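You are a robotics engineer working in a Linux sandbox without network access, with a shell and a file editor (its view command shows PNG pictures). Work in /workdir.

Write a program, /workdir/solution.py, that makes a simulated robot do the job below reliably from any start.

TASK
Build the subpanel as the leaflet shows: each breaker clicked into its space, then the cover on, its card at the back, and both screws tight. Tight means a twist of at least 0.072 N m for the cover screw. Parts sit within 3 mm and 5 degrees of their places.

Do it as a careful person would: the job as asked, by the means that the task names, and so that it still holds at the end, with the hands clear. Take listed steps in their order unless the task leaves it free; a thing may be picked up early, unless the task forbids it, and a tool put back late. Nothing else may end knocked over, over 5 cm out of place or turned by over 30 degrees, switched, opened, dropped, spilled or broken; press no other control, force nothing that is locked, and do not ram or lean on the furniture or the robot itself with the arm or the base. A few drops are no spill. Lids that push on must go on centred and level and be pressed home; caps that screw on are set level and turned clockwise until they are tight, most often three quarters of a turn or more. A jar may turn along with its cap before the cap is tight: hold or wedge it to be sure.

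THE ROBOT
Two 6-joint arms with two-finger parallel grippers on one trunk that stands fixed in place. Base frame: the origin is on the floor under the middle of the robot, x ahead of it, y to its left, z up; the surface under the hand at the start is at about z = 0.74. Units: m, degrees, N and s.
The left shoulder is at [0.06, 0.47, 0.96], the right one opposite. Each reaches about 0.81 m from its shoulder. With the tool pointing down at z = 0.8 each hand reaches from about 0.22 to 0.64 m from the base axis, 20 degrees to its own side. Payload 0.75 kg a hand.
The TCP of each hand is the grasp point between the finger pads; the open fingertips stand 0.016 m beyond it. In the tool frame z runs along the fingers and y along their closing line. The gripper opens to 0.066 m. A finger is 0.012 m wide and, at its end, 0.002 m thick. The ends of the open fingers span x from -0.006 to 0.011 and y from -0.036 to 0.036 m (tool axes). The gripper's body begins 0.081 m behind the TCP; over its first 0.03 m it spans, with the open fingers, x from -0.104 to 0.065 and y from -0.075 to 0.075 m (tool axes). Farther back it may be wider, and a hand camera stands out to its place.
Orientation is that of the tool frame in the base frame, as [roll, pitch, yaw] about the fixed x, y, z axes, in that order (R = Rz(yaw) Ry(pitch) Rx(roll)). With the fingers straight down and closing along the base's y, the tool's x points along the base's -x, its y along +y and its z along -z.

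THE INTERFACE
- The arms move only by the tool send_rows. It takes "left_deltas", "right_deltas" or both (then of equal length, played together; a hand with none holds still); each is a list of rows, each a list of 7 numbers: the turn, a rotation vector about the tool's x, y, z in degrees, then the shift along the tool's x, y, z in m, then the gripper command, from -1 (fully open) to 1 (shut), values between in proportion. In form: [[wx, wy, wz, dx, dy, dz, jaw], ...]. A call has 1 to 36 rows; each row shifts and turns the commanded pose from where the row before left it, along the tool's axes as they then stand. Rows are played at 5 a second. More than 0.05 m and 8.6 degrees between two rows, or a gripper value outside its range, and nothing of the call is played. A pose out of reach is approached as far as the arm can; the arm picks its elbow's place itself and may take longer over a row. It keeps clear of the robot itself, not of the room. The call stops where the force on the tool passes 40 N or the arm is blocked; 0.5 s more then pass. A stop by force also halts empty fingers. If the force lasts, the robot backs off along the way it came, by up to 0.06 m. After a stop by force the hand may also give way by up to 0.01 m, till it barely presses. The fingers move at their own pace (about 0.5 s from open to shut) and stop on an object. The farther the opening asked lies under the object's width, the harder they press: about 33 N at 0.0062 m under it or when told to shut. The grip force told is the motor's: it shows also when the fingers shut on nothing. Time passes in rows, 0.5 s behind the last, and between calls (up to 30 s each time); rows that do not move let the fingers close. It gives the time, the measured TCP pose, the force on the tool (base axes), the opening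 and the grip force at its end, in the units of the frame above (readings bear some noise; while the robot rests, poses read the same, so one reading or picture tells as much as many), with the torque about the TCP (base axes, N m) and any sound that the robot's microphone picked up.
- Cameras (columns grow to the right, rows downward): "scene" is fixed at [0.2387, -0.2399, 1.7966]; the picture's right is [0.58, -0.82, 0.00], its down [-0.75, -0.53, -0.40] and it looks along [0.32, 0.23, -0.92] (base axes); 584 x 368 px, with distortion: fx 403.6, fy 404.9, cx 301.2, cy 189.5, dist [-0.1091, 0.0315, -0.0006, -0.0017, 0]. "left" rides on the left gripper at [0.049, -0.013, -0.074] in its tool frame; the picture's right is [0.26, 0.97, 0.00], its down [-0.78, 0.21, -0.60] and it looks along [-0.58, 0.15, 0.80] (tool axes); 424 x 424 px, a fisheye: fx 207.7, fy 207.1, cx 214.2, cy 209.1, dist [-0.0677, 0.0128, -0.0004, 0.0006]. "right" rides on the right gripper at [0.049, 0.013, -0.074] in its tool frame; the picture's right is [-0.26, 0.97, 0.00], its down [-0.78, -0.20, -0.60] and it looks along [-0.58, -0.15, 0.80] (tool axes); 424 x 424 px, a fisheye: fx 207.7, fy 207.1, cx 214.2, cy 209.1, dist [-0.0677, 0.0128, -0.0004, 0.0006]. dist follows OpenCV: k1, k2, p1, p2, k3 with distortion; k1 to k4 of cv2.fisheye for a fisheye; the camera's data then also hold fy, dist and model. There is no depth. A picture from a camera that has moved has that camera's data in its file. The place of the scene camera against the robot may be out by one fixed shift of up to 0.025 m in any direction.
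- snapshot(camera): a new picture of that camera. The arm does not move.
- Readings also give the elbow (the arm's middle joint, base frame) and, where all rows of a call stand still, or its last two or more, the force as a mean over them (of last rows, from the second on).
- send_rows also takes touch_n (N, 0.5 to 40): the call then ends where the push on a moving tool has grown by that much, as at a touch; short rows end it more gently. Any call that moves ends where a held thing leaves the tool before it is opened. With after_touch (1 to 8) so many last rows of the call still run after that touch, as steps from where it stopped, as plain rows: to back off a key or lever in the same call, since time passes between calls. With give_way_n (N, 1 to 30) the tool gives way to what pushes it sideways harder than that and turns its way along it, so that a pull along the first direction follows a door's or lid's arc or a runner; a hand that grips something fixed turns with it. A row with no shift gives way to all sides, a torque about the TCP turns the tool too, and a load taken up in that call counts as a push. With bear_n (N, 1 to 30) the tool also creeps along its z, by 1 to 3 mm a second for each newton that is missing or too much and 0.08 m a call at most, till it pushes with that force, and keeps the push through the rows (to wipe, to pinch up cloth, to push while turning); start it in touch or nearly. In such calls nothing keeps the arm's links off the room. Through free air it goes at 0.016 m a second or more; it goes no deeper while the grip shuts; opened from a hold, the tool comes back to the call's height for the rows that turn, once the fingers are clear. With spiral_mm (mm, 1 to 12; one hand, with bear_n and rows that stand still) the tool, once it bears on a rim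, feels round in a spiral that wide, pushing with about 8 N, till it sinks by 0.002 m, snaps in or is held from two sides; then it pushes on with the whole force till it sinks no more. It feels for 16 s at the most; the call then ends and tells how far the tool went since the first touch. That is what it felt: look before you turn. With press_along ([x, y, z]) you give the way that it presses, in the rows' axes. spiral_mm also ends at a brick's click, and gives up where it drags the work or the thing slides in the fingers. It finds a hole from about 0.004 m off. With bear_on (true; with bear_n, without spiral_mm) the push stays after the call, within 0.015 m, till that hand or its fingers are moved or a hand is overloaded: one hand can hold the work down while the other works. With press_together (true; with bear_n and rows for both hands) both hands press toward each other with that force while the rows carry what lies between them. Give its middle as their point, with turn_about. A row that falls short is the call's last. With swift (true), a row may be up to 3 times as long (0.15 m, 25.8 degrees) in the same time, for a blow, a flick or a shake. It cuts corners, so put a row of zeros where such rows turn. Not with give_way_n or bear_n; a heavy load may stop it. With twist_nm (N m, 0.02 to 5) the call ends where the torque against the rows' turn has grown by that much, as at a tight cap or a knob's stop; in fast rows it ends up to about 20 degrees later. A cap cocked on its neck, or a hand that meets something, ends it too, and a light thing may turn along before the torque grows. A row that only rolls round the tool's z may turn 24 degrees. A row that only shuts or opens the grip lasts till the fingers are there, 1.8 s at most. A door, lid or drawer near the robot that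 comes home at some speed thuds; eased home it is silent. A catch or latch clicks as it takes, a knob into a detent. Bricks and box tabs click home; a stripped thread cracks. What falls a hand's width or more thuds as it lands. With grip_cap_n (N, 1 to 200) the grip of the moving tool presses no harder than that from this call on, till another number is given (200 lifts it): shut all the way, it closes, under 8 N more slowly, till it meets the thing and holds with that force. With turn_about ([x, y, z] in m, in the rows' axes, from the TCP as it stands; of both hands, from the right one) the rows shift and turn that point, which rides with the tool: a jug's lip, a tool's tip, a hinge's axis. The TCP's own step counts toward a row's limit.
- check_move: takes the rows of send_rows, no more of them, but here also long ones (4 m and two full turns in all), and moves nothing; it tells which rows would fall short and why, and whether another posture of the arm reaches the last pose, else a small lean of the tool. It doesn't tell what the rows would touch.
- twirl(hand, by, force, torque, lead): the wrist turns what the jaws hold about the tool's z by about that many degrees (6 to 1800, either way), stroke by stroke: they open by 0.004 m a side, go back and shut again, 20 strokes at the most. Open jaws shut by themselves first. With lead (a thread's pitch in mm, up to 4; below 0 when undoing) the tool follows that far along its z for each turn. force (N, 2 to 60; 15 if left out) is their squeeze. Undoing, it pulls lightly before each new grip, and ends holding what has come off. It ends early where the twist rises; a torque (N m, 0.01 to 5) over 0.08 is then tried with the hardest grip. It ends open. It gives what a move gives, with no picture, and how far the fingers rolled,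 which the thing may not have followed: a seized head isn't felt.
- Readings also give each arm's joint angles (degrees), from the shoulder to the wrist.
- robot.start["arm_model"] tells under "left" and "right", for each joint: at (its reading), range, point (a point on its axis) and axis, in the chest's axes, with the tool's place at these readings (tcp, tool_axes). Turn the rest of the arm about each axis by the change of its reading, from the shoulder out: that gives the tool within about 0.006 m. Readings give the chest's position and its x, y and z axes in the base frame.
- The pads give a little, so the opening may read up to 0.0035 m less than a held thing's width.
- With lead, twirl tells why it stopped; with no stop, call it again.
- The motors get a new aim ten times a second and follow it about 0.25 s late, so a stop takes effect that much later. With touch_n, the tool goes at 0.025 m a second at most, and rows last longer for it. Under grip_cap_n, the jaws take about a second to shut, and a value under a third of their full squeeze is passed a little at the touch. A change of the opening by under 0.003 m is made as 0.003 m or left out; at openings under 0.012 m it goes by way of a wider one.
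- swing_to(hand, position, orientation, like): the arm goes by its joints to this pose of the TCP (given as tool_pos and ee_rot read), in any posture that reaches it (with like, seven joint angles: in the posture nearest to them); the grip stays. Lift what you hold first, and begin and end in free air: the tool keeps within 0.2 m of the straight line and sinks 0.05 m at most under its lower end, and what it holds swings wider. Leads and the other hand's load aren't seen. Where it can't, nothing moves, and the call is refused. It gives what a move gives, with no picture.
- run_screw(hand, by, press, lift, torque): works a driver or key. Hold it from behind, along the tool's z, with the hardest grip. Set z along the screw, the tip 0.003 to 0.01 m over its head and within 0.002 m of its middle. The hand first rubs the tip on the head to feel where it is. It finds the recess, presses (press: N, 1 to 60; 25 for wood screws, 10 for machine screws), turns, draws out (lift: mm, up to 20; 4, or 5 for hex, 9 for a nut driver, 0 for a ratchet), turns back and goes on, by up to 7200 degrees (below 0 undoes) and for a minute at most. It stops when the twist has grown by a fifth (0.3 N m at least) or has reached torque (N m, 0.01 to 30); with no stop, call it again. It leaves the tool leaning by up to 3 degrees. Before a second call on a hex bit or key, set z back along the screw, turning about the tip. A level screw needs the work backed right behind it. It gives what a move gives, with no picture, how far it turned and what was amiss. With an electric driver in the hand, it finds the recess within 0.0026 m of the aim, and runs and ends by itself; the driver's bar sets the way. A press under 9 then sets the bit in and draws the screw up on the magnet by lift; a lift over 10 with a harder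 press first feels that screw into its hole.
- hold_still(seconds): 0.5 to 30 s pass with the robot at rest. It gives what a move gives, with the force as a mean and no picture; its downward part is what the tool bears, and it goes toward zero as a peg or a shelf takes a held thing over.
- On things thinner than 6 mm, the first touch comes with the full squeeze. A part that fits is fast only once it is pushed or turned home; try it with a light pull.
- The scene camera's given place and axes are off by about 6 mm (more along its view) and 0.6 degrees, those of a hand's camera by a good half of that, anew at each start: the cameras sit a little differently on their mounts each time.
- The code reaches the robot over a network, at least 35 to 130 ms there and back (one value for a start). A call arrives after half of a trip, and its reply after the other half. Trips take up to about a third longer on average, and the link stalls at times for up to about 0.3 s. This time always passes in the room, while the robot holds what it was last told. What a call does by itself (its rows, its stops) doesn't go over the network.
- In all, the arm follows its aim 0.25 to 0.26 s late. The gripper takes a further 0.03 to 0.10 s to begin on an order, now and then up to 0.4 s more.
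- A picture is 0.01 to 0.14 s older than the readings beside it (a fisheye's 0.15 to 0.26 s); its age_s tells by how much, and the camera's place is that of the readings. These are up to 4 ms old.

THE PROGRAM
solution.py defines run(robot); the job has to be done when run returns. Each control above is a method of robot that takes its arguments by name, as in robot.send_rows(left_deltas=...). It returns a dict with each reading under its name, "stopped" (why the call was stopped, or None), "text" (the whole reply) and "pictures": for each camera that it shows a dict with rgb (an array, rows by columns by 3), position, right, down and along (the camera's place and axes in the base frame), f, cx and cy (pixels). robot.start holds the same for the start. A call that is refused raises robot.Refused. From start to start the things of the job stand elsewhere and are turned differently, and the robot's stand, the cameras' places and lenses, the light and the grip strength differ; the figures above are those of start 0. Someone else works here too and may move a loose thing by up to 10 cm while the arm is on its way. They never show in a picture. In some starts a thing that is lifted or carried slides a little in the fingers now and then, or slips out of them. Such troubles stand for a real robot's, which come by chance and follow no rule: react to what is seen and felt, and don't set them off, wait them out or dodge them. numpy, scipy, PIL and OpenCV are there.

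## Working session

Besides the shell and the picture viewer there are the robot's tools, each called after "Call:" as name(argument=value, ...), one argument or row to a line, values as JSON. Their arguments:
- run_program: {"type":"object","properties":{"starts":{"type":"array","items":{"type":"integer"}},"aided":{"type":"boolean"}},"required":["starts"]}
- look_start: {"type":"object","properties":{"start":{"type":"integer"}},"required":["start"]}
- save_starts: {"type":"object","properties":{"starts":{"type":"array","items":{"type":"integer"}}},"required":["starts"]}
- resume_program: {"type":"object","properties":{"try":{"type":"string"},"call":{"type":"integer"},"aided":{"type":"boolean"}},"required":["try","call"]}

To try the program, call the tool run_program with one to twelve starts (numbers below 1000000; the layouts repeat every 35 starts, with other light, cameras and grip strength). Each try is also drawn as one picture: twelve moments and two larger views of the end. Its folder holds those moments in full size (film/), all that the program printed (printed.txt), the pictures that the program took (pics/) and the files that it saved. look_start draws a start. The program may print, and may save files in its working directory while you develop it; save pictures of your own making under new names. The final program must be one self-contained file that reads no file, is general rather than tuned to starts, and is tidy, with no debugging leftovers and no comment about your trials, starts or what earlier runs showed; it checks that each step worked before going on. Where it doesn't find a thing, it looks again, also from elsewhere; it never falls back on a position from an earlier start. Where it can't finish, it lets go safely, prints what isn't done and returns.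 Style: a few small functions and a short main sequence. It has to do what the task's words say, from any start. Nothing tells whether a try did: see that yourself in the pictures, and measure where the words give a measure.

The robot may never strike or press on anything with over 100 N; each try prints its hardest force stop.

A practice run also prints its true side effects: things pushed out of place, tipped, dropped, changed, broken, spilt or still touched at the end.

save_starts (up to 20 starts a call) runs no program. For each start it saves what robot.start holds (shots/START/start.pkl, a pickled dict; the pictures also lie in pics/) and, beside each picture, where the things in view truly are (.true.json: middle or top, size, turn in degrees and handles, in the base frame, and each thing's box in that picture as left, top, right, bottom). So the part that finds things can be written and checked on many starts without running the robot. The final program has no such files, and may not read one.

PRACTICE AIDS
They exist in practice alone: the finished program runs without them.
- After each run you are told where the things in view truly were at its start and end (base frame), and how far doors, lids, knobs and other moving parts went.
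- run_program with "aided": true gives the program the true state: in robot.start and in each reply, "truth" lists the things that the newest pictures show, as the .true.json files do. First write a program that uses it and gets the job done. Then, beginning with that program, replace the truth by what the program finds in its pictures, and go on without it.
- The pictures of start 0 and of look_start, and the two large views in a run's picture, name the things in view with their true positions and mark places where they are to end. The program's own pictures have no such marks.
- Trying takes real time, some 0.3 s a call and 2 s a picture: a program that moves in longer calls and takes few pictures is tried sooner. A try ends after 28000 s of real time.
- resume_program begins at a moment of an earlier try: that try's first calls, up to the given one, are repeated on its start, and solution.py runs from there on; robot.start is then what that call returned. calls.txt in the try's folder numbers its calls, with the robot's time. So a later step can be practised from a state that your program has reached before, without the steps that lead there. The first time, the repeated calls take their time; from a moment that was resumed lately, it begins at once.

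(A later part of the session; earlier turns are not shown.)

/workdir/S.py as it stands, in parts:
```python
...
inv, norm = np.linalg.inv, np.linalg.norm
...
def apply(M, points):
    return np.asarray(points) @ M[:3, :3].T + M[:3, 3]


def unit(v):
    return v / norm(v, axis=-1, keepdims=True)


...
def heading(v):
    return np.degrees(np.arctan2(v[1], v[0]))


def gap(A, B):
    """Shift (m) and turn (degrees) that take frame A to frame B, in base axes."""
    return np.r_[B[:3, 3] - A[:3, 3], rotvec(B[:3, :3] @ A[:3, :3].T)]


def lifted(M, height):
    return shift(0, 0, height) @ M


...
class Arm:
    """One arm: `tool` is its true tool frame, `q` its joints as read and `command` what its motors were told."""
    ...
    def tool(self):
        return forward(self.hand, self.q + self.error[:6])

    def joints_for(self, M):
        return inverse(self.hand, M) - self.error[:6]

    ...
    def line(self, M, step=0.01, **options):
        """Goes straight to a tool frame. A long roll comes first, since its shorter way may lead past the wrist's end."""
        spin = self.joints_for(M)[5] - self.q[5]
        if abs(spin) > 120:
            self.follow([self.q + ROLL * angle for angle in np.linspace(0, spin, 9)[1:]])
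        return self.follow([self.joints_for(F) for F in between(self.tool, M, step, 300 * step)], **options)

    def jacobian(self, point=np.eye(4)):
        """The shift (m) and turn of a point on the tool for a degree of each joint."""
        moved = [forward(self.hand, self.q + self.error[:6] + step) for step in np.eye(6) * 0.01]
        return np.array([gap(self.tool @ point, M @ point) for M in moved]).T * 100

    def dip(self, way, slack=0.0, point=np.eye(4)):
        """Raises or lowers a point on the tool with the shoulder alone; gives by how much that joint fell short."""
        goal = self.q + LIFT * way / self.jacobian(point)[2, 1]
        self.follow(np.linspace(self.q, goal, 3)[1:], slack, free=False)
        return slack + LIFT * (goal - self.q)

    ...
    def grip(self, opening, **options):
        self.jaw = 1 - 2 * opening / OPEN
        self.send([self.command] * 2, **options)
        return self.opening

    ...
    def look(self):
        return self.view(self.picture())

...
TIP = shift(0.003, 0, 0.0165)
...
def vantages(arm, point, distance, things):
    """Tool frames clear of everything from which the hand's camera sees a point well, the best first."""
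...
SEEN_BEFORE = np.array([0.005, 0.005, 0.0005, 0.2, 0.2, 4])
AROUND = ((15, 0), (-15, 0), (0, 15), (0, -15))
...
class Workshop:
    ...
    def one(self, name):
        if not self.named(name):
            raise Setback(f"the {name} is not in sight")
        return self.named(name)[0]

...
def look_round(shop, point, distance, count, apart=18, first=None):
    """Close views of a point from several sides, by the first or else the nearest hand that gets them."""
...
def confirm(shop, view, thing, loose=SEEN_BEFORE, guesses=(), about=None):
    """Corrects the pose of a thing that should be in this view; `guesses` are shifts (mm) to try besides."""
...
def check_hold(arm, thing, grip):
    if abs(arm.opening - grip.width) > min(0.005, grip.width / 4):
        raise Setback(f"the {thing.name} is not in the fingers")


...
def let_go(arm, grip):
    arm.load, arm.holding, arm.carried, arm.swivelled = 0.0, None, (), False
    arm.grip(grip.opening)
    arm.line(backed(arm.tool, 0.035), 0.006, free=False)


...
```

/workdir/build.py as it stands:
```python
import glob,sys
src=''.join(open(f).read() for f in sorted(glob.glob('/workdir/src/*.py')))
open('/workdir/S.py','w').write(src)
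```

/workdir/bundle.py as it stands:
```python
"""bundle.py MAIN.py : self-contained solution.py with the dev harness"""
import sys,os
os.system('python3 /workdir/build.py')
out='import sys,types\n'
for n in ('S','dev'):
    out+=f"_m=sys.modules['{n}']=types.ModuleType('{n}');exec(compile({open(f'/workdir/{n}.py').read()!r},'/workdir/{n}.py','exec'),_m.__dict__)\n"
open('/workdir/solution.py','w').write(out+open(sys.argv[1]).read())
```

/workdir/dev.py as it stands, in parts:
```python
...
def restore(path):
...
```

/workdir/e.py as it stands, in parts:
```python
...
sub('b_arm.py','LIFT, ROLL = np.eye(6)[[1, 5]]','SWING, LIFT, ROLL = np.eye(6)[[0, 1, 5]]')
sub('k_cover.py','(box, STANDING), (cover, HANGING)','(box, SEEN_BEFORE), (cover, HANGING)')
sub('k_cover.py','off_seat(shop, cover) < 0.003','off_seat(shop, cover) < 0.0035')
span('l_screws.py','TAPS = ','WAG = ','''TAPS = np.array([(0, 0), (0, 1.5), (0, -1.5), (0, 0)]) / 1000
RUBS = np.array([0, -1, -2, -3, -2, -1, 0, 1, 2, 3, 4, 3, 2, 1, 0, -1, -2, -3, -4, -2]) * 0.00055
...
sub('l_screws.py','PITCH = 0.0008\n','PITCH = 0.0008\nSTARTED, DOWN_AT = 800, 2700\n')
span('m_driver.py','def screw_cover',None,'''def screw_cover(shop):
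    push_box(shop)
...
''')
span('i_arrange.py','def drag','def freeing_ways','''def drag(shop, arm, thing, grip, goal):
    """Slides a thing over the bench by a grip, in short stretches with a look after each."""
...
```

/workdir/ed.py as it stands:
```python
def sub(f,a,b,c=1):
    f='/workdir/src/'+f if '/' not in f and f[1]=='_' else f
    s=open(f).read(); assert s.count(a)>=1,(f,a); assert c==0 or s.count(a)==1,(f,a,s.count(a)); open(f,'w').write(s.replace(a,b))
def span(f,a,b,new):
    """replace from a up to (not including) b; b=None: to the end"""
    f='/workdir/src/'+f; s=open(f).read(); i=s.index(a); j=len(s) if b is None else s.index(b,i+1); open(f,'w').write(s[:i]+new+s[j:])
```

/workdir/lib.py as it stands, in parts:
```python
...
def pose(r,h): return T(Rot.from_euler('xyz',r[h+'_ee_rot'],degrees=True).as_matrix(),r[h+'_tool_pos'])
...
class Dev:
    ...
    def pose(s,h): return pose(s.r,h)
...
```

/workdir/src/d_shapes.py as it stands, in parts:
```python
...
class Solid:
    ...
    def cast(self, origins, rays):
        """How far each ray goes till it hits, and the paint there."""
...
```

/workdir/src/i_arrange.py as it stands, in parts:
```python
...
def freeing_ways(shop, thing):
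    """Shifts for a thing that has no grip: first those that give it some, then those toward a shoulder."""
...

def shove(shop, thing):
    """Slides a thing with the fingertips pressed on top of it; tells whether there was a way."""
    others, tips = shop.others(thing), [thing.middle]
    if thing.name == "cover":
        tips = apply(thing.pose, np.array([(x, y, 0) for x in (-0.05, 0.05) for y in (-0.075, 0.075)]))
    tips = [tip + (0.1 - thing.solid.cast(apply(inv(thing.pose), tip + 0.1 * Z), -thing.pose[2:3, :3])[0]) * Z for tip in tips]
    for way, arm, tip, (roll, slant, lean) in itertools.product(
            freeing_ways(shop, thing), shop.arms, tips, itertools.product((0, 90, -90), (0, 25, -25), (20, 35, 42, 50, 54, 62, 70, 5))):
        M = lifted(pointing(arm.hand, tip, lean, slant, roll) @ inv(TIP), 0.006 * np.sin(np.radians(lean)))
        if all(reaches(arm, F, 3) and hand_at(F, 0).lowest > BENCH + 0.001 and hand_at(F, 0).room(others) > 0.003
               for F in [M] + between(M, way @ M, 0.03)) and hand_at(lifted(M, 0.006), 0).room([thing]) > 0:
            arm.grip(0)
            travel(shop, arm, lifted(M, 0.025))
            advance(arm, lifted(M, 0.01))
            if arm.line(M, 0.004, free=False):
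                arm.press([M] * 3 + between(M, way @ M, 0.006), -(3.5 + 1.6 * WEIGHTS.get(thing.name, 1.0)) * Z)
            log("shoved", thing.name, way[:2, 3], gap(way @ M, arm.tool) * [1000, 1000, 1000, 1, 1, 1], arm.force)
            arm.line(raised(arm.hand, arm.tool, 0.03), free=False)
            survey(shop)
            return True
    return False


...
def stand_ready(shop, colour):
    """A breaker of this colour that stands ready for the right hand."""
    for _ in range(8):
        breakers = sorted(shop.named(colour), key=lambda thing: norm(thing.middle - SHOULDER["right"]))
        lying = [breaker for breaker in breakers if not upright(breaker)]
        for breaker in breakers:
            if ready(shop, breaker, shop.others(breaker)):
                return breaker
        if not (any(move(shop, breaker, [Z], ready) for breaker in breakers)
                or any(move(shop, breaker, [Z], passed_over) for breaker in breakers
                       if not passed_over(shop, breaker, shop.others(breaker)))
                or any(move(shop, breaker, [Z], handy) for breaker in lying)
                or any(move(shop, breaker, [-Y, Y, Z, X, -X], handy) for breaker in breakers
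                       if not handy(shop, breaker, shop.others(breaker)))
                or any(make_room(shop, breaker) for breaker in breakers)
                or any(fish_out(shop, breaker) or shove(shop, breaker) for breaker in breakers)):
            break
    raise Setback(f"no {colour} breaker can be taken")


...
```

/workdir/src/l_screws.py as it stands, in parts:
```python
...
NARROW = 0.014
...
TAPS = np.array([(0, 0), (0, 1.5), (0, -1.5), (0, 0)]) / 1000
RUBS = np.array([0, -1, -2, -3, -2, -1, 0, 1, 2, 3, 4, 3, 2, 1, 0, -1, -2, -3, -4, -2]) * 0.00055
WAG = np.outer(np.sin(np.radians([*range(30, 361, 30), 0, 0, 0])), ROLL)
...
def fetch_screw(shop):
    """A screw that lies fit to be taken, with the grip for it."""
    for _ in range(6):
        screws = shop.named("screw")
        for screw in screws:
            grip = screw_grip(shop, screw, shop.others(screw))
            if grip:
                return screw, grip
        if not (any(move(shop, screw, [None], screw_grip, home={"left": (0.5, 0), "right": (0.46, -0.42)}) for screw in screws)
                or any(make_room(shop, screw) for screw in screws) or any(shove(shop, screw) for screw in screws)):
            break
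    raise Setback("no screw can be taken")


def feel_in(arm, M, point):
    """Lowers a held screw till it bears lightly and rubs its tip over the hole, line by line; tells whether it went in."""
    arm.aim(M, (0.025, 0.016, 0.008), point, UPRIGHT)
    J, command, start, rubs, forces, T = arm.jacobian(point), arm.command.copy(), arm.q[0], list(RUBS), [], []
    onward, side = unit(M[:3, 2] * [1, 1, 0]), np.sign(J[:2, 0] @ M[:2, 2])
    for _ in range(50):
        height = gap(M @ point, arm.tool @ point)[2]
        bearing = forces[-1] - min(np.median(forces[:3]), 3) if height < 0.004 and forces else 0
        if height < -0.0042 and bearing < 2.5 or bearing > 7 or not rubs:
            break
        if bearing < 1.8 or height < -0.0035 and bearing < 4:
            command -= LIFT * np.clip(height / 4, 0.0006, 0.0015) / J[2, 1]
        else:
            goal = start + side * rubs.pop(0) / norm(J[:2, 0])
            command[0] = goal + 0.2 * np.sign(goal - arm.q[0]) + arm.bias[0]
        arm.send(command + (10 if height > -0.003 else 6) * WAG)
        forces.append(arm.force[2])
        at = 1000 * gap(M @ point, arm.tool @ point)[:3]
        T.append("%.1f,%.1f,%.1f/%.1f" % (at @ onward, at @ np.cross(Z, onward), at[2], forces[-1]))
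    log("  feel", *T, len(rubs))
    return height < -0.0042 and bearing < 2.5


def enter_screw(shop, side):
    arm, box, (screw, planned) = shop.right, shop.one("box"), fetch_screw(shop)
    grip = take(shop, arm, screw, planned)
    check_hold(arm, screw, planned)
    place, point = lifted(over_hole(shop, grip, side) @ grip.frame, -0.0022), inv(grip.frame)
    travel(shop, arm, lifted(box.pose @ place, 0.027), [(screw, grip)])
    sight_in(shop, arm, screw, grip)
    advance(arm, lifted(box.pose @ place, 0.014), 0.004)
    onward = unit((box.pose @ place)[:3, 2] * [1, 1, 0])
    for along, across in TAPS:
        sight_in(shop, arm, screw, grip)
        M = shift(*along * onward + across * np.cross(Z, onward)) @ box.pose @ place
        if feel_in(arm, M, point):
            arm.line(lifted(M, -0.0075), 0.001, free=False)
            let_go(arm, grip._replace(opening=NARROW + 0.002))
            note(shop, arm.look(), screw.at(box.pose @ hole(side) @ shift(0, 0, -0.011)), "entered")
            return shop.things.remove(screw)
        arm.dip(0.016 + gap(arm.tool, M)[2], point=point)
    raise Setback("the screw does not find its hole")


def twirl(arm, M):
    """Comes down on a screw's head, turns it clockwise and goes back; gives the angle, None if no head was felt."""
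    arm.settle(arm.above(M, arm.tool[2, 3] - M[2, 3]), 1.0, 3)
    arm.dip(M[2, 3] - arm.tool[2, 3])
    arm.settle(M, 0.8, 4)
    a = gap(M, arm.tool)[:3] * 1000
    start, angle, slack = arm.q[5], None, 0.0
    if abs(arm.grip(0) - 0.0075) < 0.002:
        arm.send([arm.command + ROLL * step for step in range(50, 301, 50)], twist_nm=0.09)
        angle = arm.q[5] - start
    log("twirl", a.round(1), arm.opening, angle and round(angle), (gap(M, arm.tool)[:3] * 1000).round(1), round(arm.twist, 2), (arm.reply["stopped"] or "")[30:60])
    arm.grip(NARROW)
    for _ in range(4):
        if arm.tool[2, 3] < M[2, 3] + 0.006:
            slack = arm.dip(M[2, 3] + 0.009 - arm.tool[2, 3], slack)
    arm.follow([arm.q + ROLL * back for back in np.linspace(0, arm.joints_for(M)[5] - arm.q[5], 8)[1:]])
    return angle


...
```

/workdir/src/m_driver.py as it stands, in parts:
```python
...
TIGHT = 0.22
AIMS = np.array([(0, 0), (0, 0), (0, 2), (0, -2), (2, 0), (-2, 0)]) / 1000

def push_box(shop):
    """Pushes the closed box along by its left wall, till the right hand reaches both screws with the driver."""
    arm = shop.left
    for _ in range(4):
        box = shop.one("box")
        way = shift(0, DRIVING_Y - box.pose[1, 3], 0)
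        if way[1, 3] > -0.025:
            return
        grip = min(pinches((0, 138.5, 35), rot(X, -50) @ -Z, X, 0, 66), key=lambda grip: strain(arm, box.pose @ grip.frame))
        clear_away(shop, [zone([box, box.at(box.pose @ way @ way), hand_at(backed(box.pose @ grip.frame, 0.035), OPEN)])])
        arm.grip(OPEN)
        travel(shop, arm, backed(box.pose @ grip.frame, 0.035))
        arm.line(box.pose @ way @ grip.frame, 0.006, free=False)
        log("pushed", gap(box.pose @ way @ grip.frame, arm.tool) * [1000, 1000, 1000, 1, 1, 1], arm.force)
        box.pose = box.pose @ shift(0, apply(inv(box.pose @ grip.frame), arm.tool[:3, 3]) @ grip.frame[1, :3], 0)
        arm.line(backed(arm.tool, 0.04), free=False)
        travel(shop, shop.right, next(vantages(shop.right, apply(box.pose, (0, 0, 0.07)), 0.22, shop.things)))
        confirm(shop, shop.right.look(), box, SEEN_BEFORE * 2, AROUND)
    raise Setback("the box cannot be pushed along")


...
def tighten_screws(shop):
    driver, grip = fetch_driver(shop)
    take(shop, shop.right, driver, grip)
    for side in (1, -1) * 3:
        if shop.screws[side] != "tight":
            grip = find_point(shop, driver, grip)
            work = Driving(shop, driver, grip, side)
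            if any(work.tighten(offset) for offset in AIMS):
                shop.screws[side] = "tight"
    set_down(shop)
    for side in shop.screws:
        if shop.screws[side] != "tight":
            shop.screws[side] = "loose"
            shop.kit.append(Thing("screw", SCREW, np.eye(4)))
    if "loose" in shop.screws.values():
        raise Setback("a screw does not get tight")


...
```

```bash
cd /workdir && cat > e1.py <<'E'
from ed import *
span('i_arrange.py','def shove(','        M = lifted(pointing','''def purchases(thing, way):
    """Where the fingertips may press to slide a thing one way: on its top, or behind the edge of the cover's window."""
    tips, along = [thing.middle], unit(way[:3, 3])
    if thing.name == "cover":
        edge = min([0.023, 0.102] / (abs(along @ thing.pose[:3, :2]) + 1e-6))
        tips = [thing.middle + (edge - 0.028) * along,
                *apply(thing.pose, [(x, y, 0.016) for x in (-0.05, 0.05) for y in (-0.075, 0.075)])]
    depths = [thing.solid.cast(apply(inv(thing.pose), tip + 0.1 * Z), -thing.pose[2:3, :3])[0][0] for tip in tips]
    return [tip + (0.1 - min(depth, 0.107)) * Z for tip, depth in zip(tips, depths)]


def shove(shop, thing):
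    """Slides a thing with the fingertips pressed on it; tells whether there was a way."""
    others, postures = shop.others(thing), list(itertools.product((0, 90, -90), (0, 25, -25), (20, 35, 42, 50, 54, 62, 70, 5)))
    for way, tip, arm, (roll, slant, lean) in (option for way in freeing_ways(shop, thing)
                                               for option in itertools.product([way], purchases(thing, way), shop.arms, postures)):
''')
sub('k_cover.py','''    for _ in range(6):
        cover = shop.one("cover")''','''    for _ in range(8):
        cover = shop.one("cover")''')
sub('l_screws.py','''RUBS = np.array([0, -1, -2, -3, -2, -1, 0, 1, 2, 3, 4, 3, 2, 1, 0, -1, -2, -3, -4, -2]) * 0.00055''','''RUBS = np.array([0, -1, -2, -3, -2, -1, 0, 1, 2, 3, 4, 2, 0]) * 0.00055''')
span('l_screws.py','    J, command, start, rubs','        if bearing < 1.8','''    J, command, start, rubs, forces, T = arm.jacobian(point), arm.command.copy(), arm.q[0], list(RUBS), [], []
    onward, side, bearing = unit(M[:3, 2] * [1, 1, 0]), np.sign(J[:2, 0] @ M[:2, 2]), 0
    for _ in range(45):
        height, before = gap(M @ point, arm.tool @ point)[2], bearing
        bearing = forces[-1] - min(np.median(forces[:3]), 3) if height < 0.004 and forces else 0
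        entered = height < -0.0042 and max(bearing, before) < 2.5
        if entered or bearing > 7 or not rubs:
            break
''')
sub('l_screws.py','''    return height < -0.0042 and bearing < 2.5''','''    return entered''')
sub('l_screws.py','''            arm.line(lifted(M, -0.0075), 0.001, free=False)
            let_go(arm, grip._replace(opening=NARROW + 0.002))''','''            arm.line(lifted(M, -0.0075), 0.001, free=False)
            check_hold(arm, screw, grip)
            let_go(arm, grip._replace(opening=NARROW))''')
sub('l_screws.py','''    arm.dip(M[2, 3] - arm.tool[2, 3])
''','''    slack = arm.dip(M[2, 3] + 0.004 - arm.tool[2, 3])
    arm.dip(M[2, 3] - arm.tool[2, 3], slack)
''')
sub('m_driver.py','''AIMS = np.array([(0, 0), (0, 0), (0, 2), (0, -2), (2, 0), (-2, 0)]) / 1000''','''AIMS = np.array([[(0, 0), (0, 0), (0, 2)], [(0, 0), (0, -2), (2, 0)], [(0, 0), (-2, 0), (0, 2)], [(0, 0), (0, -2), (0, 0)]]) / 1000''')
sub('m_driver.py','''    for side in (1, -1) * 3:''','''    for aims, side in itertools.product(AIMS, (1, -1)):''')
sub('m_driver.py','''for offset in AIMS):''','''for offset in aims):''')
sub('m_driver.py','''        travel(shop, shop.right, next(vantages(shop.right, apply(box.pose, (0, 0, 0.07)), 0.22, shop.things)))
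        confirm(shop, shop.right.look(), box, SEEN_BEFORE * 2, AROUND)
''','''        for view in look_round(shop, apply(box.pose, (0, 0, 0.07)), 0.22, 1, first=shop.right):
            confirm(shop, view, box, SEEN_BEFORE * 2, AROUND)
''')
E
python3 e1.py && python3 build.py && cat > t_cov.py <<'E'
import dev,S,sys
from dev import *
S.log=lambda *a:None
class Stop(Exception):pass
def travel(shop,arm,M,load=()): raise Stop(arm,M)
S.travel=travel;S.Arm.grip=lambda *a:0
for r in sys.argv[1:]:
    shop=dev.restore(r+'/cp_6');c=shop.one('cover')
    try: print(S.shove(shop,c))
    except Stop as e:
        arm,M=e.args;M=lifted(M,-.025);print(r,arm.hand,heading(c.pose[:3,0]).round(),apply(inv(c.pose),(M@TIP)[:3,3]).round(3),M[:3,2].round(2),arm.joints_for(M).round(),freeing_ways(shop,c)[0][:2,3])
E
python3 t_cov.py 048_start70 048_start79 046_start35 048_start84 048_start87; sed -n '/def cast/,/return/p' src/d_shapes.py
```

```text
048_start70 left -17.0 [-0.05  -0.075  0.014] [ 0.31 -0.14 -0.94] [-25.  60.  51.  -1.  49.  -1.] [-0.0869  0.0233]
048_start79 left -166.0 [-0.002  0.001  0.013] [ 0.7   0.24 -0.67] [-26.  65.  51.  57.  39. -55.] [-0.0869  0.0233]
046_start35 left -17.0 [-0.05  -0.075  0.014] [ 0.31 -0.14 -0.94] [-25.  60.  50.  -1.  49.  -1.] [-0.0869  0.0233]
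048_start84 left -150.0 [ 0.003 -0.003  0.013] [ 0.79  0.2  -0.58] [-27.  64.  58.  75.  33. -72.] [-0.0869  0.0233]
048_start87 left 80.0 [0.006 0.074 0.011] [ 0.32 -0.11 -0.94] [-19.  53.  65.  -1.  41.   3.] [-0.0869  0.0233]
    def cast(self, origins, rays):
        """How far each ray goes till it hits, and the paint there."""
        speed = rays @ self.planes[:, :3].T + 1e-12
        t = -(origins @ self.planes[:, :3].T + self.planes[:, 3]) / speed
        enter = np.maximum.reduceat(np.where(speed < 0, t, 0), self.starts, axis=1)
        leave = np.minimum.reduceat(np.where(speed > 0, t, np.inf), self.starts, axis=1)
        enter[enter >= leave] = np.inf
        return enter.min(1), self.paints[enter.argmin(1)]
```

```bash
cd /workdir && cat > e1.py <<'E'
from ed import *
sub('i_arrange.py','''        tips = [thing.middle + (edge - 0.028) * along,
                *apply(thing.pose, [(x, y, 0.016) for x in (-0.05, 0.05) for y in (-0.075, 0.075)])]
''','''        tips = [thing.middle + (edge - 0.028) * along + y * thing.pose[:3, 1] for y in (0, 0.05, -0.05, 0.07, -0.07)]
        tips += list(apply(thing.pose, [(x, y, 0.016) for x in (-0.05, 0.05) for y in (-0.075, 0.075)]))
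''')
E
python3 e1.py && python3 build.py && python3 t_cov.py 048_start70 048_start79 046_start35 048_start84 048_start87 048_start73 048_start75 048_start80 048_start83 048_start85 048_start86 048_start88 2>&1 | tail -14; for r in 49 55; do grep -B8 -A1 "screw is not in the fingers" runs/051_start$r/log.txt | cut -c1-170; done
```

```text
048_start70 left -17.0 [0.005 0.05  0.013] [ 0.58 -0.57 -0.58] [ -4.  64.  58. -73.  33.  75.] [-0.0869  0.0233]
048_start79 left -166.0 [-0.002  0.001  0.013] [ 0.7   0.24 -0.67] [-26.  65.  51.  57.  39. -55.] [-0.0869  0.0233]
046_start35 left -17.0 [0.005 0.05  0.013] [ 0.57 -0.58 -0.58] [ -4.  64.  58. -73.  33.  74.] [-0.0869  0.0233]
048_start84 left -150.0 [ 0.003 -0.003  0.013] [ 0.79  0.2  -0.58] [-27.  64.  58.  75.  33. -72.] [-0.0869  0.0233]
048_start87 left 80.0 [0.006 0.074 0.011] [ 0.32 -0.11 -0.94] [-19.  53.  65.  -1.  41.   3.] [-0.0869  0.0233]
048_start73 left -3.0 [-0.05  -0.075  0.016] [ 0.73  0.13 -0.67] [-33.  64.  52.  51.  38. -57.] [-0.0869  0.0233]
Traceback (most recent call last):
  File "/workdir/t_cov.py", line 8, in <module>
    shop=dev.restore(r+'/cp_6');c=shop.one('cover')
  File "/workdir/dev.py", line 46, in restore
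    n,shop=pickle.load(open(f'/workdir/runs/{path}.pkl','rb'))
                       ~~~~^^^^^^^^^^^^^^^^^^^^^^^^^^^^^^^^^^
FileNotFoundError: [Errno 2] No such file or directory: '/workdir/runs/048_start75/cp_6.pkl'
[687 1506s] twirl [-0.  -0.6 -0.2] 0.0078 300 [ 0.5 -1.6 -0.9] 0.05 
[693 1520s] run down screw 898.155  v88 truth cover screw [7.  0.8 4.3] tilt 0
[693 1520s] CHECKPOINT in-1
[702 1544s] inspect screw 0.6167 [ 1.1 -0.6  0.   0.  -0.  -9. ] v89 truth single breaker [-21.2 -60.6  38.5] tilt 0
[702 1544s] inspect screw 0.6167 [ 1.1 -0.6  0.   0.  -0.  -9. ] v90 truth single breaker [-21.2 -60.6  38.5] tilt 0
[702 1544s] inspect screw 0.6167 [ 1.1 -0.6  0.   0.  -0.  -9. ] v91 truth single breaker [-21.2 -60.6  38.5] tilt 0
[711 1563s] pinched screw 0.0  v92 truth cover screw [ 6.6  3.8 -2.4] tilt 82
[712 1565s] taken screw 0.0 [  1.3  -0.7 -14.9  -0.2  -0.1   0.1]
[712 1565s] SETBACK the screw is not in the fingers
[802 1749s] inspect screw 0.6289 [ 0.7  1.1 -0.  -0.   0.  -2.1] v93 truth cover screw [ 8.1  3.1 -0.5] tilt 82
[439 865s] pushed [  3.8646  13.8224 -14.5953   2.6211  -0.0657   0.6557] [-4.08 21.08  3.78]
[443 877s] confirm box 0.6828 [ 2.2  0.7 -0.5  0.1 -0.2  0.9] v70 truth subpanel box [  3.4  -0.5 -10.9] tilt 0
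[443 877s] CHECKPOINT pushed
[452 896s] inspect screw 0.6661 [ 0.5  0.3  0.  -0.  -0.  -3.9] v71 truth cover screw [ 3.2  0.8 -0.5] tilt 82
[452 896s] inspect screw 0.6661 [ 0.5  0.3  0.  -0.  -0.  -3.9] v72 truth cover screw [ 3.2  0.8 -0.5] tilt 82
[452 896s] inspect screw 0.6661 [ 0.5  0.3  0.  -0.  -0.  -3.9] v73 truth cover screw [ 3.2  0.8 -0.5] tilt 82
[460 914s] pinched screw 0.0024  v74 truth cover screw [3.5 4.5 1. ] tilt 90
[461 916s] taken screw 0.0024 [  1.6  -1.1 -15.4  -0.4  -0.5   0.1]
[461 916s] SETBACK the screw is not in the fingers
[552 1096s] inspect screw 0.8234 [  8.1  21.3   0.   -0.   -0.  177.9] v75 truth cover screw [ 4.   2.  -0.5] tilt 82
```

```bash
cd /workdir && cat > m_full.py <<'E'
import S,dev
from dev import *
@guarded
def run(robot):
    S.run(robot)
E
python3 bundle.py m_full.py && python3 -c "import solution"
```

```text
(no output)
```

Call:
run_program(
  starts=[124,125,126,127,128,129,130,131,132,133,135,136],
)

```text
start 124: the program ran to its end; ended at 2405 s after 1220 calls; force stops 1, the hardest at 40 N; side effects: none; picture: runs/052_start124/film.png
truly, at the start (base frame, m): panel cover middle [0.613, 0.196, 0.756], turned -65.0 degrees; double breaker middle [0.662, -0.371, 0.765], turned 144.0 degrees; single breaker middle [0.349, -0.021, 0.752], turned -89.0 degrees; single breaker middle [0.46, -0.342, 0.752], turned -92.0 degrees; single breaker middle [0.384, 0.082, 0.752], turned 115.0 degrees; single breaker middle [0.492, -0.416, 0.782], turned -90.0 degrees; single breaker middle [0.386, 0.217, 0.752], turned 179.0 degrees; single breaker middle [0.479, -0.529, 0.752], turned -151.0 degrees; cover screw middle [0.622, -0.48, 0.76], turned -121.0 degrees; panel screwdriver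 middle [0.435, -0.147, 0.755], turned -89.0 degrees; subpanel box middle [0.57, -0.15, 0.777], turned -90.0 degrees
truly, at the end (base frame, m): panel cover middle [0.31, -0.17, 0.821], turned -94.0 degrees; double breaker middle [0.316, -0.094, 0.794], turned -94.0 degrees; single breaker middle [0.308, -0.208, 0.794], turned -94.0 degrees; single breaker middle [0.312, -0.158, 0.794], turned -94.0 degrees; single breaker middle [0.31, -0.183, 0.794], turned -94.0 degrees; single breaker middle [0.313, -0.132, 0.794], turned -94.0 degrees; single breaker middle [0.306, -0.234, 0.794], turned -94.0 degrees; single breaker middle [0.304, -0.259, 0.794], turned -94.0 degrees; cover screw middle [0.302, -0.292, 0.809], turned 12.0 degrees; cover screw middle [0.319, -0.049, 0.809], turned -101.0 degrees; panel screwdriver middle [0.276, -0.568, 0.755], turned 135.0 degrees; cover screw holder middle [0.611, -0.498, 0.749], turned -121.0 degrees; subpanel box middle [0.311, -0.17, 0.777], turned -94.0 degrees
calls 1220 t 2405 cpu 64

start 125: the program ran to its end; ended at 3155 s after 1594 calls; force stops 1, the hardest at 40 N; side effects: none; picture: runs/052_start125/film.png
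truly, at the start (base frame, m): panel cover middle [0.647, 0.319, 0.756], turned -92.0 degrees; double breaker middle [0.662, -0.231, 0.765], turned -180.0 degrees; single breaker middle [0.415, 0.198, 0.752], turned -105.0 degrees; single breaker middle [0.469, -0.204, 0.752], turned 144.0 degrees; single breaker middle [0.499, 0.324, 0.752], turned -160.0 degrees; single breaker middle [0.419, -0.282, 0.782], turned -100.0 degrees; single breaker middle [0.381, 0.388, 0.752], turned 109.0 degrees; single breaker middle [0.533, -0.324, 0.752], turned -4.0 degrees; panel screwdriver middle [0.424, -0.025, 0.755], turned -77.0 degrees; subpanel box middle [0.57, 0.0, 0.777], turned -90.0 degrees
truly, at the end (base frame, m): panel cover middle [0.338, -0.175, 0.821], turned -83.0 degrees; double breaker middle [0.329, -0.099, 0.794], turned -84.0 degrees; single breaker middle [0.347, -0.263, 0.794], turned -84.0 degrees; single breaker middle [0.336, -0.162, 0.794], turned -84.0 degrees; single breaker middle [0.339, -0.187, 0.794], turned -84.0 degrees; single breaker middle [0.333, -0.137, 0.794], turned -84.0 degrees; single breaker middle [0.344, -0.238, 0.794], turned -84.0 degrees; single breaker middle [0.341, -0.212, 0.794], turned -84.0 degrees; cover screw middle [0.351, -0.296, 0.809], turned -114.0 degrees; cover screw middle [0.323, -0.053, 0.809], turned -72.0 degrees; panel screwdriver middle [0.298, -0.563, 0.755], turned -120.0 degrees; cover screw holder middle [0.6, -0.33, 0.749], turned -90.0 degrees; subpanel box middle [0.337, -0.175, 0.777], turned -84.0 degrees
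calls 1594 t 3155 cpu 122

start 126: the program ran to its end; ended at 4578 s after 2249 calls; force stops 1, the hardest at 56 N; side effects: none; picture: runs/052_start126/film.png
truly, at the start (base frame, m): panel cover middle [0.684, 0.367, 0.756], turned -3.0 degrees; double breaker middle [0.688, -0.289, 0.765], turned 31.0 degrees; single breaker middle [0.538, 0.173, 0.752], turned -148.0 degrees; single breaker middle [0.564, -0.252, 0.752], turned -77.0 degrees; single breaker middle [0.387, 0.145, 0.752], turned -156.0 degrees; single breaker middle [0.381, -0.313, 0.752], turned -153.0 degrees; single breaker middle [0.377, 0.392, 0.752], turned 0.0 degrees; single breaker middle [0.443, -0.482, 0.752], turned 154.0 degrees; panel screwdriver middle [0.399, -0.047, 0.755], turned -92.0 degrees; subpanel box middle [0.57, -0.05, 0.777], turned -90.0 degrees; cover screw holder middle [0.555, -0.385, 0.749], turned -82.0 degrees
truly, at the end (base frame, m): panel cover middle [0.339, -0.178, 0.821], turned -86.0 degrees; double breaker middle [0.333, -0.101, 0.794], turned -86.0 degrees; single breaker middle [0.344, -0.265, 0.794], turned -86.0 degrees; single breaker middle [0.337, -0.164, 0.794], turned -86.0 degrees; single breaker middle [0.339, -0.189, 0.794], turned -86.0 degrees; single breaker middle [0.336, -0.139, 0.794], turned -86.0 degrees; single breaker middle [0.343, -0.24, 0.794], turned -86.0 degrees; single breaker middle [0.341, -0.215, 0.794], turned -86.0 degrees; cover screw middle [0.347, -0.298, 0.809], turned -166.0 degrees; panel screwdriver middle [0.281, -0.574, 0.748], turned 133.0 degrees; cover screw holder middle [0.553, -0.386, 0.749], turned -79.0 degrees; subpanel box middle [0.338, -0.177, 0.777], turned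 -86.0 degrees
calls 2249 t 4578 cpu 190

start 127: the program ran to its end; ended at 4927 s after 2300 calls; force stops 1, the hardest at 40 N; side effects: none; picture: runs/052_start127/film.png
truly, at the start (base frame, m): panel cover middle [0.681, 0.33, 0.756], turned -110.0 degrees; double breaker middle [0.659, -0.247, 0.765], turned 96.0 degrees; single breaker middle [0.347, 0.043, 0.752], turned 115.0 degrees; single breaker middle [0.372, -0.252, 0.752], turned -26.0 degrees; single breaker middle [0.374, 0.236, 0.752], turned -140.0 degrees; single breaker middle [0.495, -0.272, 0.752], turned -11.0 degrees; single breaker middle [0.466, 0.378, 0.752], turned -73.0 degrees; single breaker middle [0.37, -0.455, 0.752], turned -106.0 degrees; panel screwdriver middle [0.455, -0.039, 0.755], turned -89.0 degrees; subpanel box middle [0.57, -0.05, 0.777], turned -90.0 degrees
truly, at the end (base frame, m): panel cover middle [0.317, -0.167, 0.821], turned -92.0 degrees; double breaker middle [0.321, -0.092, 0.794], turned -92.0 degrees; single breaker middle [0.319, -0.13, 0.794], turned -92.0 degrees; single breaker middle [0.319, -0.156, 0.794], turned -92.0 degrees; single breaker middle [0.318, -0.181, 0.794], turned -92.0 degrees; single breaker middle [0.315, -0.257, 0.794], turned -92.0 degrees; single breaker middle [0.316, -0.232, 0.794], turned -92.0 degrees; single breaker middle [0.317, -0.206, 0.794], turned -92.0 degrees; cover screw middle [0.314, -0.29, 0.812], turned -88.0 degrees; subpanel box middle [0.318, -0.168, 0.777], turned -92.0 degrees; cover screw holder middle [0.6, -0.38, 0.749], turned -90.0 degrees; panel screwdriver middle [0.284, -0.578, 0.755], turned 90.0 degrees
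EXC RuntimeError('call cap')
calls 2301 t 4927 cpu 226

start 128: the program ran to its end; ended at 3715 s after 1778 calls; force stops 0; side effects: none; picture: runs/052_start128/film.png
truly, at the start (base frame, m): panel cover middle [0.659, 0.343, 0.756], turned -96.0 degrees; double breaker middle [0.583, -0.253, 0.765], turned -92.0 degrees; single breaker middle [0.385, 0.15, 0.752], turned -54.0 degrees; single breaker middle [0.361, -0.207, 0.752], turned -83.0 degrees; single breaker middle [0.533, 0.16, 0.782], turned -92.0 degrees; single breaker middle [0.392, -0.286, 0.782], turned -93.0 degrees; single breaker middle [0.328, 0.299, 0.752], turned -71.0 degrees; single breaker middle [0.35, -0.449, 0.752], turned 76.0 degrees; panel screwdriver middle [0.435, -0.025, 0.755], turned -101.0 degrees; subpanel box middle [0.57, -0.05, 0.777], turned -90.0 degrees
truly, at the end (base frame, m): panel cover middle [0.316, -0.173, 0.821], turned -93.0 degrees; double breaker middle [0.32, -0.098, 0.794], turned -93.0 degrees; single breaker middle [0.311, -0.262, 0.794], turned -93.0 degrees; single breaker middle [0.317, -0.161, 0.794], turned -93.0 degrees; single breaker middle [0.315, -0.186, 0.794], turned -93.0 degrees; single breaker middle [0.318, -0.136, 0.794], turned -93.0 degrees; single breaker middle [0.313, -0.237, 0.794], turned -93.0 degrees; single breaker middle [0.314, -0.212, 0.794], turned -93.0 degrees; cover screw middle [0.31, -0.295, 0.809], turned 15.0 degrees; panel screwdriver middle [0.451, -0.495, 0.755], turned -47.0 degrees; cover screw holder middle [0.6, -0.38, 0.749], turned -90.0 degrees; subpanel box middle [0.316, -0.174, 0.777], turned -93.0 degrees
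calls 1778 t 3715 cpu 146

start 129: the program ran to its end; ended at 2585 s after 1226 calls; force stops 0; side effects: none; picture: runs/052_start129/film.png
truly, at the start (base frame, m): panel cover middle [0.61, 0.206, 0.756], turned -98.0 degrees; double breaker middle [0.626, -0.339, 0.782], turned -89.0 degrees; single breaker middle [0.432, 0.029, 0.752], turned -17.0 degrees; single breaker middle [0.444, -0.338, 0.782], turned -68.0 degrees; single breaker middle [0.29, 0.05, 0.752], turned -38.0 degrees; single breaker middle [0.471, -0.44, 0.752], turned 64.0 degrees; single breaker middle [0.378, 0.175, 0.752], turned 155.0 degrees; single breaker middle [0.43, -0.567, 0.752], turned 117.0 degrees; panel screwdriver middle [0.406, -0.179, 0.755], turned -80.0 degrees; subpanel box middle [0.57, -0.15, 0.777], turned -90.0 degrees
truly, at the end (base frame, m): panel cover middle [0.31, -0.177, 0.821], turned -93.0 degrees; double breaker middle [0.314, -0.101, 0.794], turned -93.0 degrees; single breaker middle [0.306, -0.266, 0.794], turned -93.0 degrees; single breaker middle [0.311, -0.164, 0.794], turned -93.0 degrees; single breaker middle [0.31, -0.19, 0.794], turned -93.0 degrees; single breaker middle [0.308, -0.215, 0.794], turned -93.0 degrees; single breaker middle [0.307, -0.24, 0.794], turned -93.0 degrees; single breaker middle [0.312, -0.139, 0.794], turned -93.0 degrees; cover screw middle [0.305, -0.299, 0.809], turned -136.0 degrees; panel screwdriver middle [0.274, -0.571, 0.755], turned 134.0 degrees; cover screw holder middle [0.6, -0.48, 0.749], turned -90.0 degrees; subpanel box middle [0.31, -0.177, 0.777], turned -93.0 degrees
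calls 1226 t 2585 cpu 75

start 130: the program ran to its end; ended at 3474 s after 1677 calls; force stops 1, the hardest at 40 N; side effects: none; picture: runs/052_start130/film.png
truly, at the start (base frame, m): panel cover middle [0.713, 0.26, 0.756], turned -97.0 degrees; double breaker middle [0.651, -0.309, 0.765], turned 116.0 degrees; single breaker middle [0.377, 0.118, 0.752], turned -98.0 degrees; single breaker middle [0.388, -0.24, 0.752], turned -120.0 degrees; single breaker middle [0.554, 0.13, 0.752], turned -92.0 degrees; single breaker middle [0.52, -0.335, 0.752], turned 168.0 degrees; single breaker middle [0.349, 0.257, 0.752], turned 10.0 degrees; single breaker middle [0.462, -0.525, 0.752], turned 94.0 degrees; cover screw middle [0.596, -0.424, 0.743], turned -128.0 degrees; cover screw middle [0.508, -0.45, 0.743], turned 149.0 degrees; panel screwdriver middle [0.472, -0.038, 0.755], turned -89.0 degrees; subpanel box middle [0.62, -0.1, 0.777], turned -90.0 degrees
truly, at the end (base frame, m): panel cover middle [0.305, -0.159, 0.821], turned -91.0 degrees; double breaker middle [0.308, -0.083, 0.794], turned -92.0 degrees; single breaker middle [0.304, -0.248, 0.794], turned -92.0 degrees; single breaker middle [0.306, -0.146, 0.794], turned -92.0 degrees; single breaker middle [0.306, -0.171, 0.794], turned -92.0 degrees; single breaker middle [0.305, -0.197, 0.794], turned -92.0 degrees; single breaker middle [0.305, -0.222, 0.794], turned -91.0 degrees; single breaker middle [0.307, -0.121, 0.794], turned -92.0 degrees; cover screw middle [0.309, -0.037, 0.809], turned -50.0 degrees; cover screw middle [0.303, -0.281, 0.809], turned 7.0 degrees; panel screwdriver middle [0.31, -0.353, 0.791], turned 95.0 degrees; cover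 screw holder middle [0.65, -0.43, 0.749], turned -90.0 degrees; subpanel box middle [0.306, -0.159, 0.777], turned -91.0 degrees
calls 1677 t 3474 cpu 122

start 131: the program ran to its end; ended at 2851 s after 1346 calls; force stops 1, the hardest at 40 N; side effects: none; picture: runs/052_start131/film.png
truly, at the start (base frame, m): panel cover middle [0.647, 0.283, 0.756], turned -89.0 degrees; double breaker middle [0.67, -0.282, 0.765], turned 5.0 degrees; single breaker middle [0.312, 0.039, 0.752], turned 74.0 degrees; single breaker middle [0.371, -0.243, 0.752], turned -49.0 degrees; single breaker middle [0.505, 0.157, 0.752], turned 90.0 degrees; single breaker middle [0.497, -0.274, 0.782], turned -70.0 degrees; single breaker middle [0.441, 0.367, 0.752], turned -124.0 degrees; single breaker middle [0.41, -0.402, 0.752], turned -142.0 degrees; panel screwdriver middle [0.435, -0.046, 0.755], turned -103.0 degrees; subpanel box middle [0.57, -0.05, 0.777], turned -90.0 degrees
truly, at the end (base frame, m): panel cover middle [0.319, -0.166, 0.821], turned -91.0 degrees; double breaker middle [0.32, -0.091, 0.794], turned -91.0 degrees; single breaker middle [0.319, -0.129, 0.794], turned -91.0 degrees; single breaker middle [0.319, -0.154, 0.794], turned -91.0 degrees; single breaker middle [0.318, -0.179, 0.794], turned -91.0 degrees; single breaker middle [0.318, -0.205, 0.794], turned -91.0 degrees; single breaker middle [0.318, -0.23, 0.794], turned -91.0 degrees; single breaker middle [0.317, -0.256, 0.794], turned -91.0 degrees; cover screw middle [0.317, -0.289, 0.809], turned -129.0 degrees; cover screw middle [0.32, -0.045, 0.809], turned -62.0 degrees; panel screwdriver middle [0.285, -0.572, 0.755], turned 90.0 degrees;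 cover screw holder middle [0.6, -0.38, 0.749], turned -90.0 degrees; subpanel box middle [0.319, -0.167, 0.777], turned -91.0 degrees
calls 1346 t 2851 cpu 95

start 132: the program ran to its end; ended at 2514 s after 1239 calls; force stops 0; side effects: none; picture: runs/052_start132/film.png
truly, at the start (base frame, m): panel cover middle [0.691, 0.284, 0.756], turned 100.0 degrees; double breaker middle [0.67, -0.351, 0.765], turned -60.0 degrees; single breaker middle [0.491, 0.092, 0.752], turned -145.0 degrees; single breaker middle [0.383, -0.318, 0.782], turned -115.0 degrees; single breaker middle [0.303, 0.087, 0.752], turned -51.0 degrees; single breaker middle [0.448, -0.451, 0.752], turned 121.0 degrees; single breaker middle [0.287, 0.175, 0.752], turned -121.0 degrees; single breaker middle [0.446, -0.574, 0.752], turned 24.0 degrees; cover screw middle [0.557, -0.383, 0.743], turned 16.0 degrees; panel screwdriver middle [0.385, -0.148, 0.755], turned -62.0 degrees; subpanel box middle [0.57, -0.15, 0.777], turned -90.0 degrees
truly, at the end (base frame, m): panel cover middle [0.313, -0.177, 0.821], turned -95.0 degrees; double breaker middle [0.32, -0.1, 0.794], turned -96.0 degrees; single breaker middle [0.305, -0.264, 0.794], turned -95.0 degrees; single breaker middle [0.314, -0.163, 0.794], turned -95.0 degrees; single breaker middle [0.312, -0.189, 0.794], turned -96.0 degrees; single breaker middle [0.316, -0.138, 0.794], turned -96.0 degrees; single breaker middle [0.307, -0.239, 0.794], turned -95.0 degrees; single breaker middle [0.309, -0.214, 0.794], turned -96.0 degrees; cover screw middle [0.302, -0.297, 0.809], turned -109.0 degrees; panel screwdriver middle [0.267, -0.58, 0.755], turned 133.0 degrees; cover screw holder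 middle [0.6, -0.48, 0.749], turned -90.0 degrees; subpanel box middle [0.313, -0.176, 0.777], turned -95.0 degrees
calls 1239 t 2514 cpu 76

start 133: the program ran to its end; ended at 4661 s after 2211 calls; force stops 0; side effects: none; picture: runs/052_start133/film.png
truly, at the start (base frame, m): panel cover middle [0.678, 0.252, 0.756], turned -82.0 degrees; double breaker middle [0.695, -0.251, 0.765], turned -14.0 degrees; single breaker middle [0.424, 0.078, 0.752], turned 33.0 degrees; single breaker middle [0.341, -0.186, 0.752], turned 127.0 degrees; single breaker middle [0.517, 0.17, 0.782], turned 169.0 degrees; single breaker middle [0.499, -0.329, 0.752], turned 151.0 degrees; single breaker middle [0.471, 0.299, 0.752], turned -51.0 degrees; single breaker middle [0.419, -0.515, 0.752], turned -175.0 degrees; panel screwdriver middle [0.452, -0.133, 0.755], turned -94.0 degrees; subpanel box middle [0.57, -0.1, 0.777], turned -90.0 degrees
truly, at the end (base frame, m): panel cover middle [0.321, -0.173, 0.821], turned -92.0 degrees; double breaker middle [0.324, -0.096, 0.794], turned -93.0 degrees; single breaker middle [0.322, -0.134, 0.794], turned -93.0 degrees; single breaker middle [0.321, -0.159, 0.794], turned -92.0 degrees; single breaker middle [0.32, -0.185, 0.794], turned -93.0 degrees; single breaker middle [0.317, -0.261, 0.794], turned -92.0 degrees; single breaker middle [0.318, -0.235, 0.794], turned -92.0 degrees; single breaker middle [0.319, -0.21, 0.794], turned -93.0 degrees; cover screw middle [0.316, -0.294, 0.809], turned -137.0 degrees; panel screwdriver middle [0.439, -0.498, 0.755], turned 179.0 degrees; cover screw holder middle [0.6, -0.43, 0.749], turned -90.0 degrees; subpanel box middle [0.321, -0.172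, 0.777], turned -92.0 degrees
calls 2211 t 4661 cpu 183

start 135: the program ran to its end; ended at 3043 s after 1580 calls; force stops 0; side effects: none; picture: runs/052_start135/film.png
truly, at the start (base frame, m): panel cover middle [0.662, 0.391, 0.756], turned -78.0 degrees; double breaker middle [0.636, -0.172, 0.765], turned -100.0 degrees; single breaker middle [0.487, 0.248, 0.782], turned -63.0 degrees; single breaker middle [0.503, -0.149, 0.752], turned 96.0 degrees; single breaker middle [0.346, 0.228, 0.752], turned 153.0 degrees; single breaker middle [0.293, -0.124, 0.752], turned -95.0 degrees; single breaker middle [0.401, 0.364, 0.752], turned -26.0 degrees; single breaker middle [0.396, -0.296, 0.752], turned 2.0 degrees; cover screw middle [0.418, -0.205, 0.743], turned -155.0 degrees; panel screwdriver middle [0.418, -0.003, 0.755], turned -92.0 degrees; subpanel box middle [0.57, 0.05, 0.777], turned -90.0 degrees; cover screw holder middle [0.6, -0.28, 0.749], turned -90.0 degrees
truly, at the end (base frame, m): panel cover middle [0.324, -0.169, 0.821], turned -82.0 degrees; double breaker middle [0.313, -0.093, 0.794], turned -83.0 degrees; single breaker middle [0.335, -0.257, 0.794], turned -83.0 degrees; single breaker middle [0.322, -0.156, 0.794], turned -82.0 degrees; single breaker middle [0.325, -0.181, 0.794], turned -83.0 degrees; single breaker middle [0.318, -0.131, 0.794], turned -83.0 degrees; single breaker middle [0.332, -0.231, 0.794], turned -82.0 degrees; single breaker middle [0.329, -0.206, 0.794], turned -82.0 degrees; cover screw middle [0.307, -0.048, 0.809], turned -151.0 degrees; cover screw middle [0.34, -0.289, 0.809], turned 14.0 degrees; panel screwdriver middle [0.279, -0.49, 0.755], turned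 134.0 degrees; subpanel box middle [0.323, -0.168, 0.777], turned -82.0 degrees
calls 1580 t 3043 cpu 88

start 136: the program ran to its end; ended at 2409 s after 1224 calls; force stops 0; side effects: none; picture: runs/052_start136/film.png
truly, at the start (base frame, m): panel cover middle [0.672, 0.395, 0.756], turned -106.0 degrees; double breaker middle [0.58, -0.17, 0.765], turned 57.0 degrees; single breaker middle [0.276, 0.093, 0.752], turned 71.0 degrees; single breaker middle [0.32, -0.066, 0.752], turned 179.0 degrees; single breaker middle [0.427, 0.314, 0.752], turned -159.0 degrees; single breaker middle [0.297, -0.22, 0.752], turned 111.0 degrees; single breaker middle [0.421, 0.425, 0.752], turned -92.0 degrees; single breaker middle [0.423, -0.234, 0.752], turned 19.0 degrees; cover screw middle [0.547, -0.266, 0.743], turned 28.0 degrees; panel screwdriver middle [0.438, -0.045, 0.755], turned -100.0 degrees; subpanel box middle [0.57, 0.05, 0.777], turned -90.0 degrees
truly, at the end (base frame, m): panel cover middle [0.326, -0.176, 0.821], turned -82.0 degrees; double breaker middle [0.316, -0.101, 0.794], turned -82.0 degrees; single breaker middle [0.339, -0.265, 0.794], turned -82.0 degrees; single breaker middle [0.325, -0.164, 0.794], turned -82.0 degrees; single breaker middle [0.328, -0.189, 0.794], turned -82.0 degrees; single breaker middle [0.321, -0.139, 0.794], turned -82.0 degrees; single breaker middle [0.335, -0.24, 0.794], turned -82.0 degrees; single breaker middle [0.332, -0.215, 0.794], turned -82.0 degrees; cover screw middle [0.344, -0.298, 0.809], turned -99.0 degrees; cover screw middle [0.31, -0.056, 0.809], turned -34.0 degrees; panel screwdriver middle [0.255, -0.495, 0.755], turned 104.0 degrees; subpanel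 box middle [0.327, -0.177, 0.777], turned -82.0 degrees
calls 1224 t 2409 cpu 65
```

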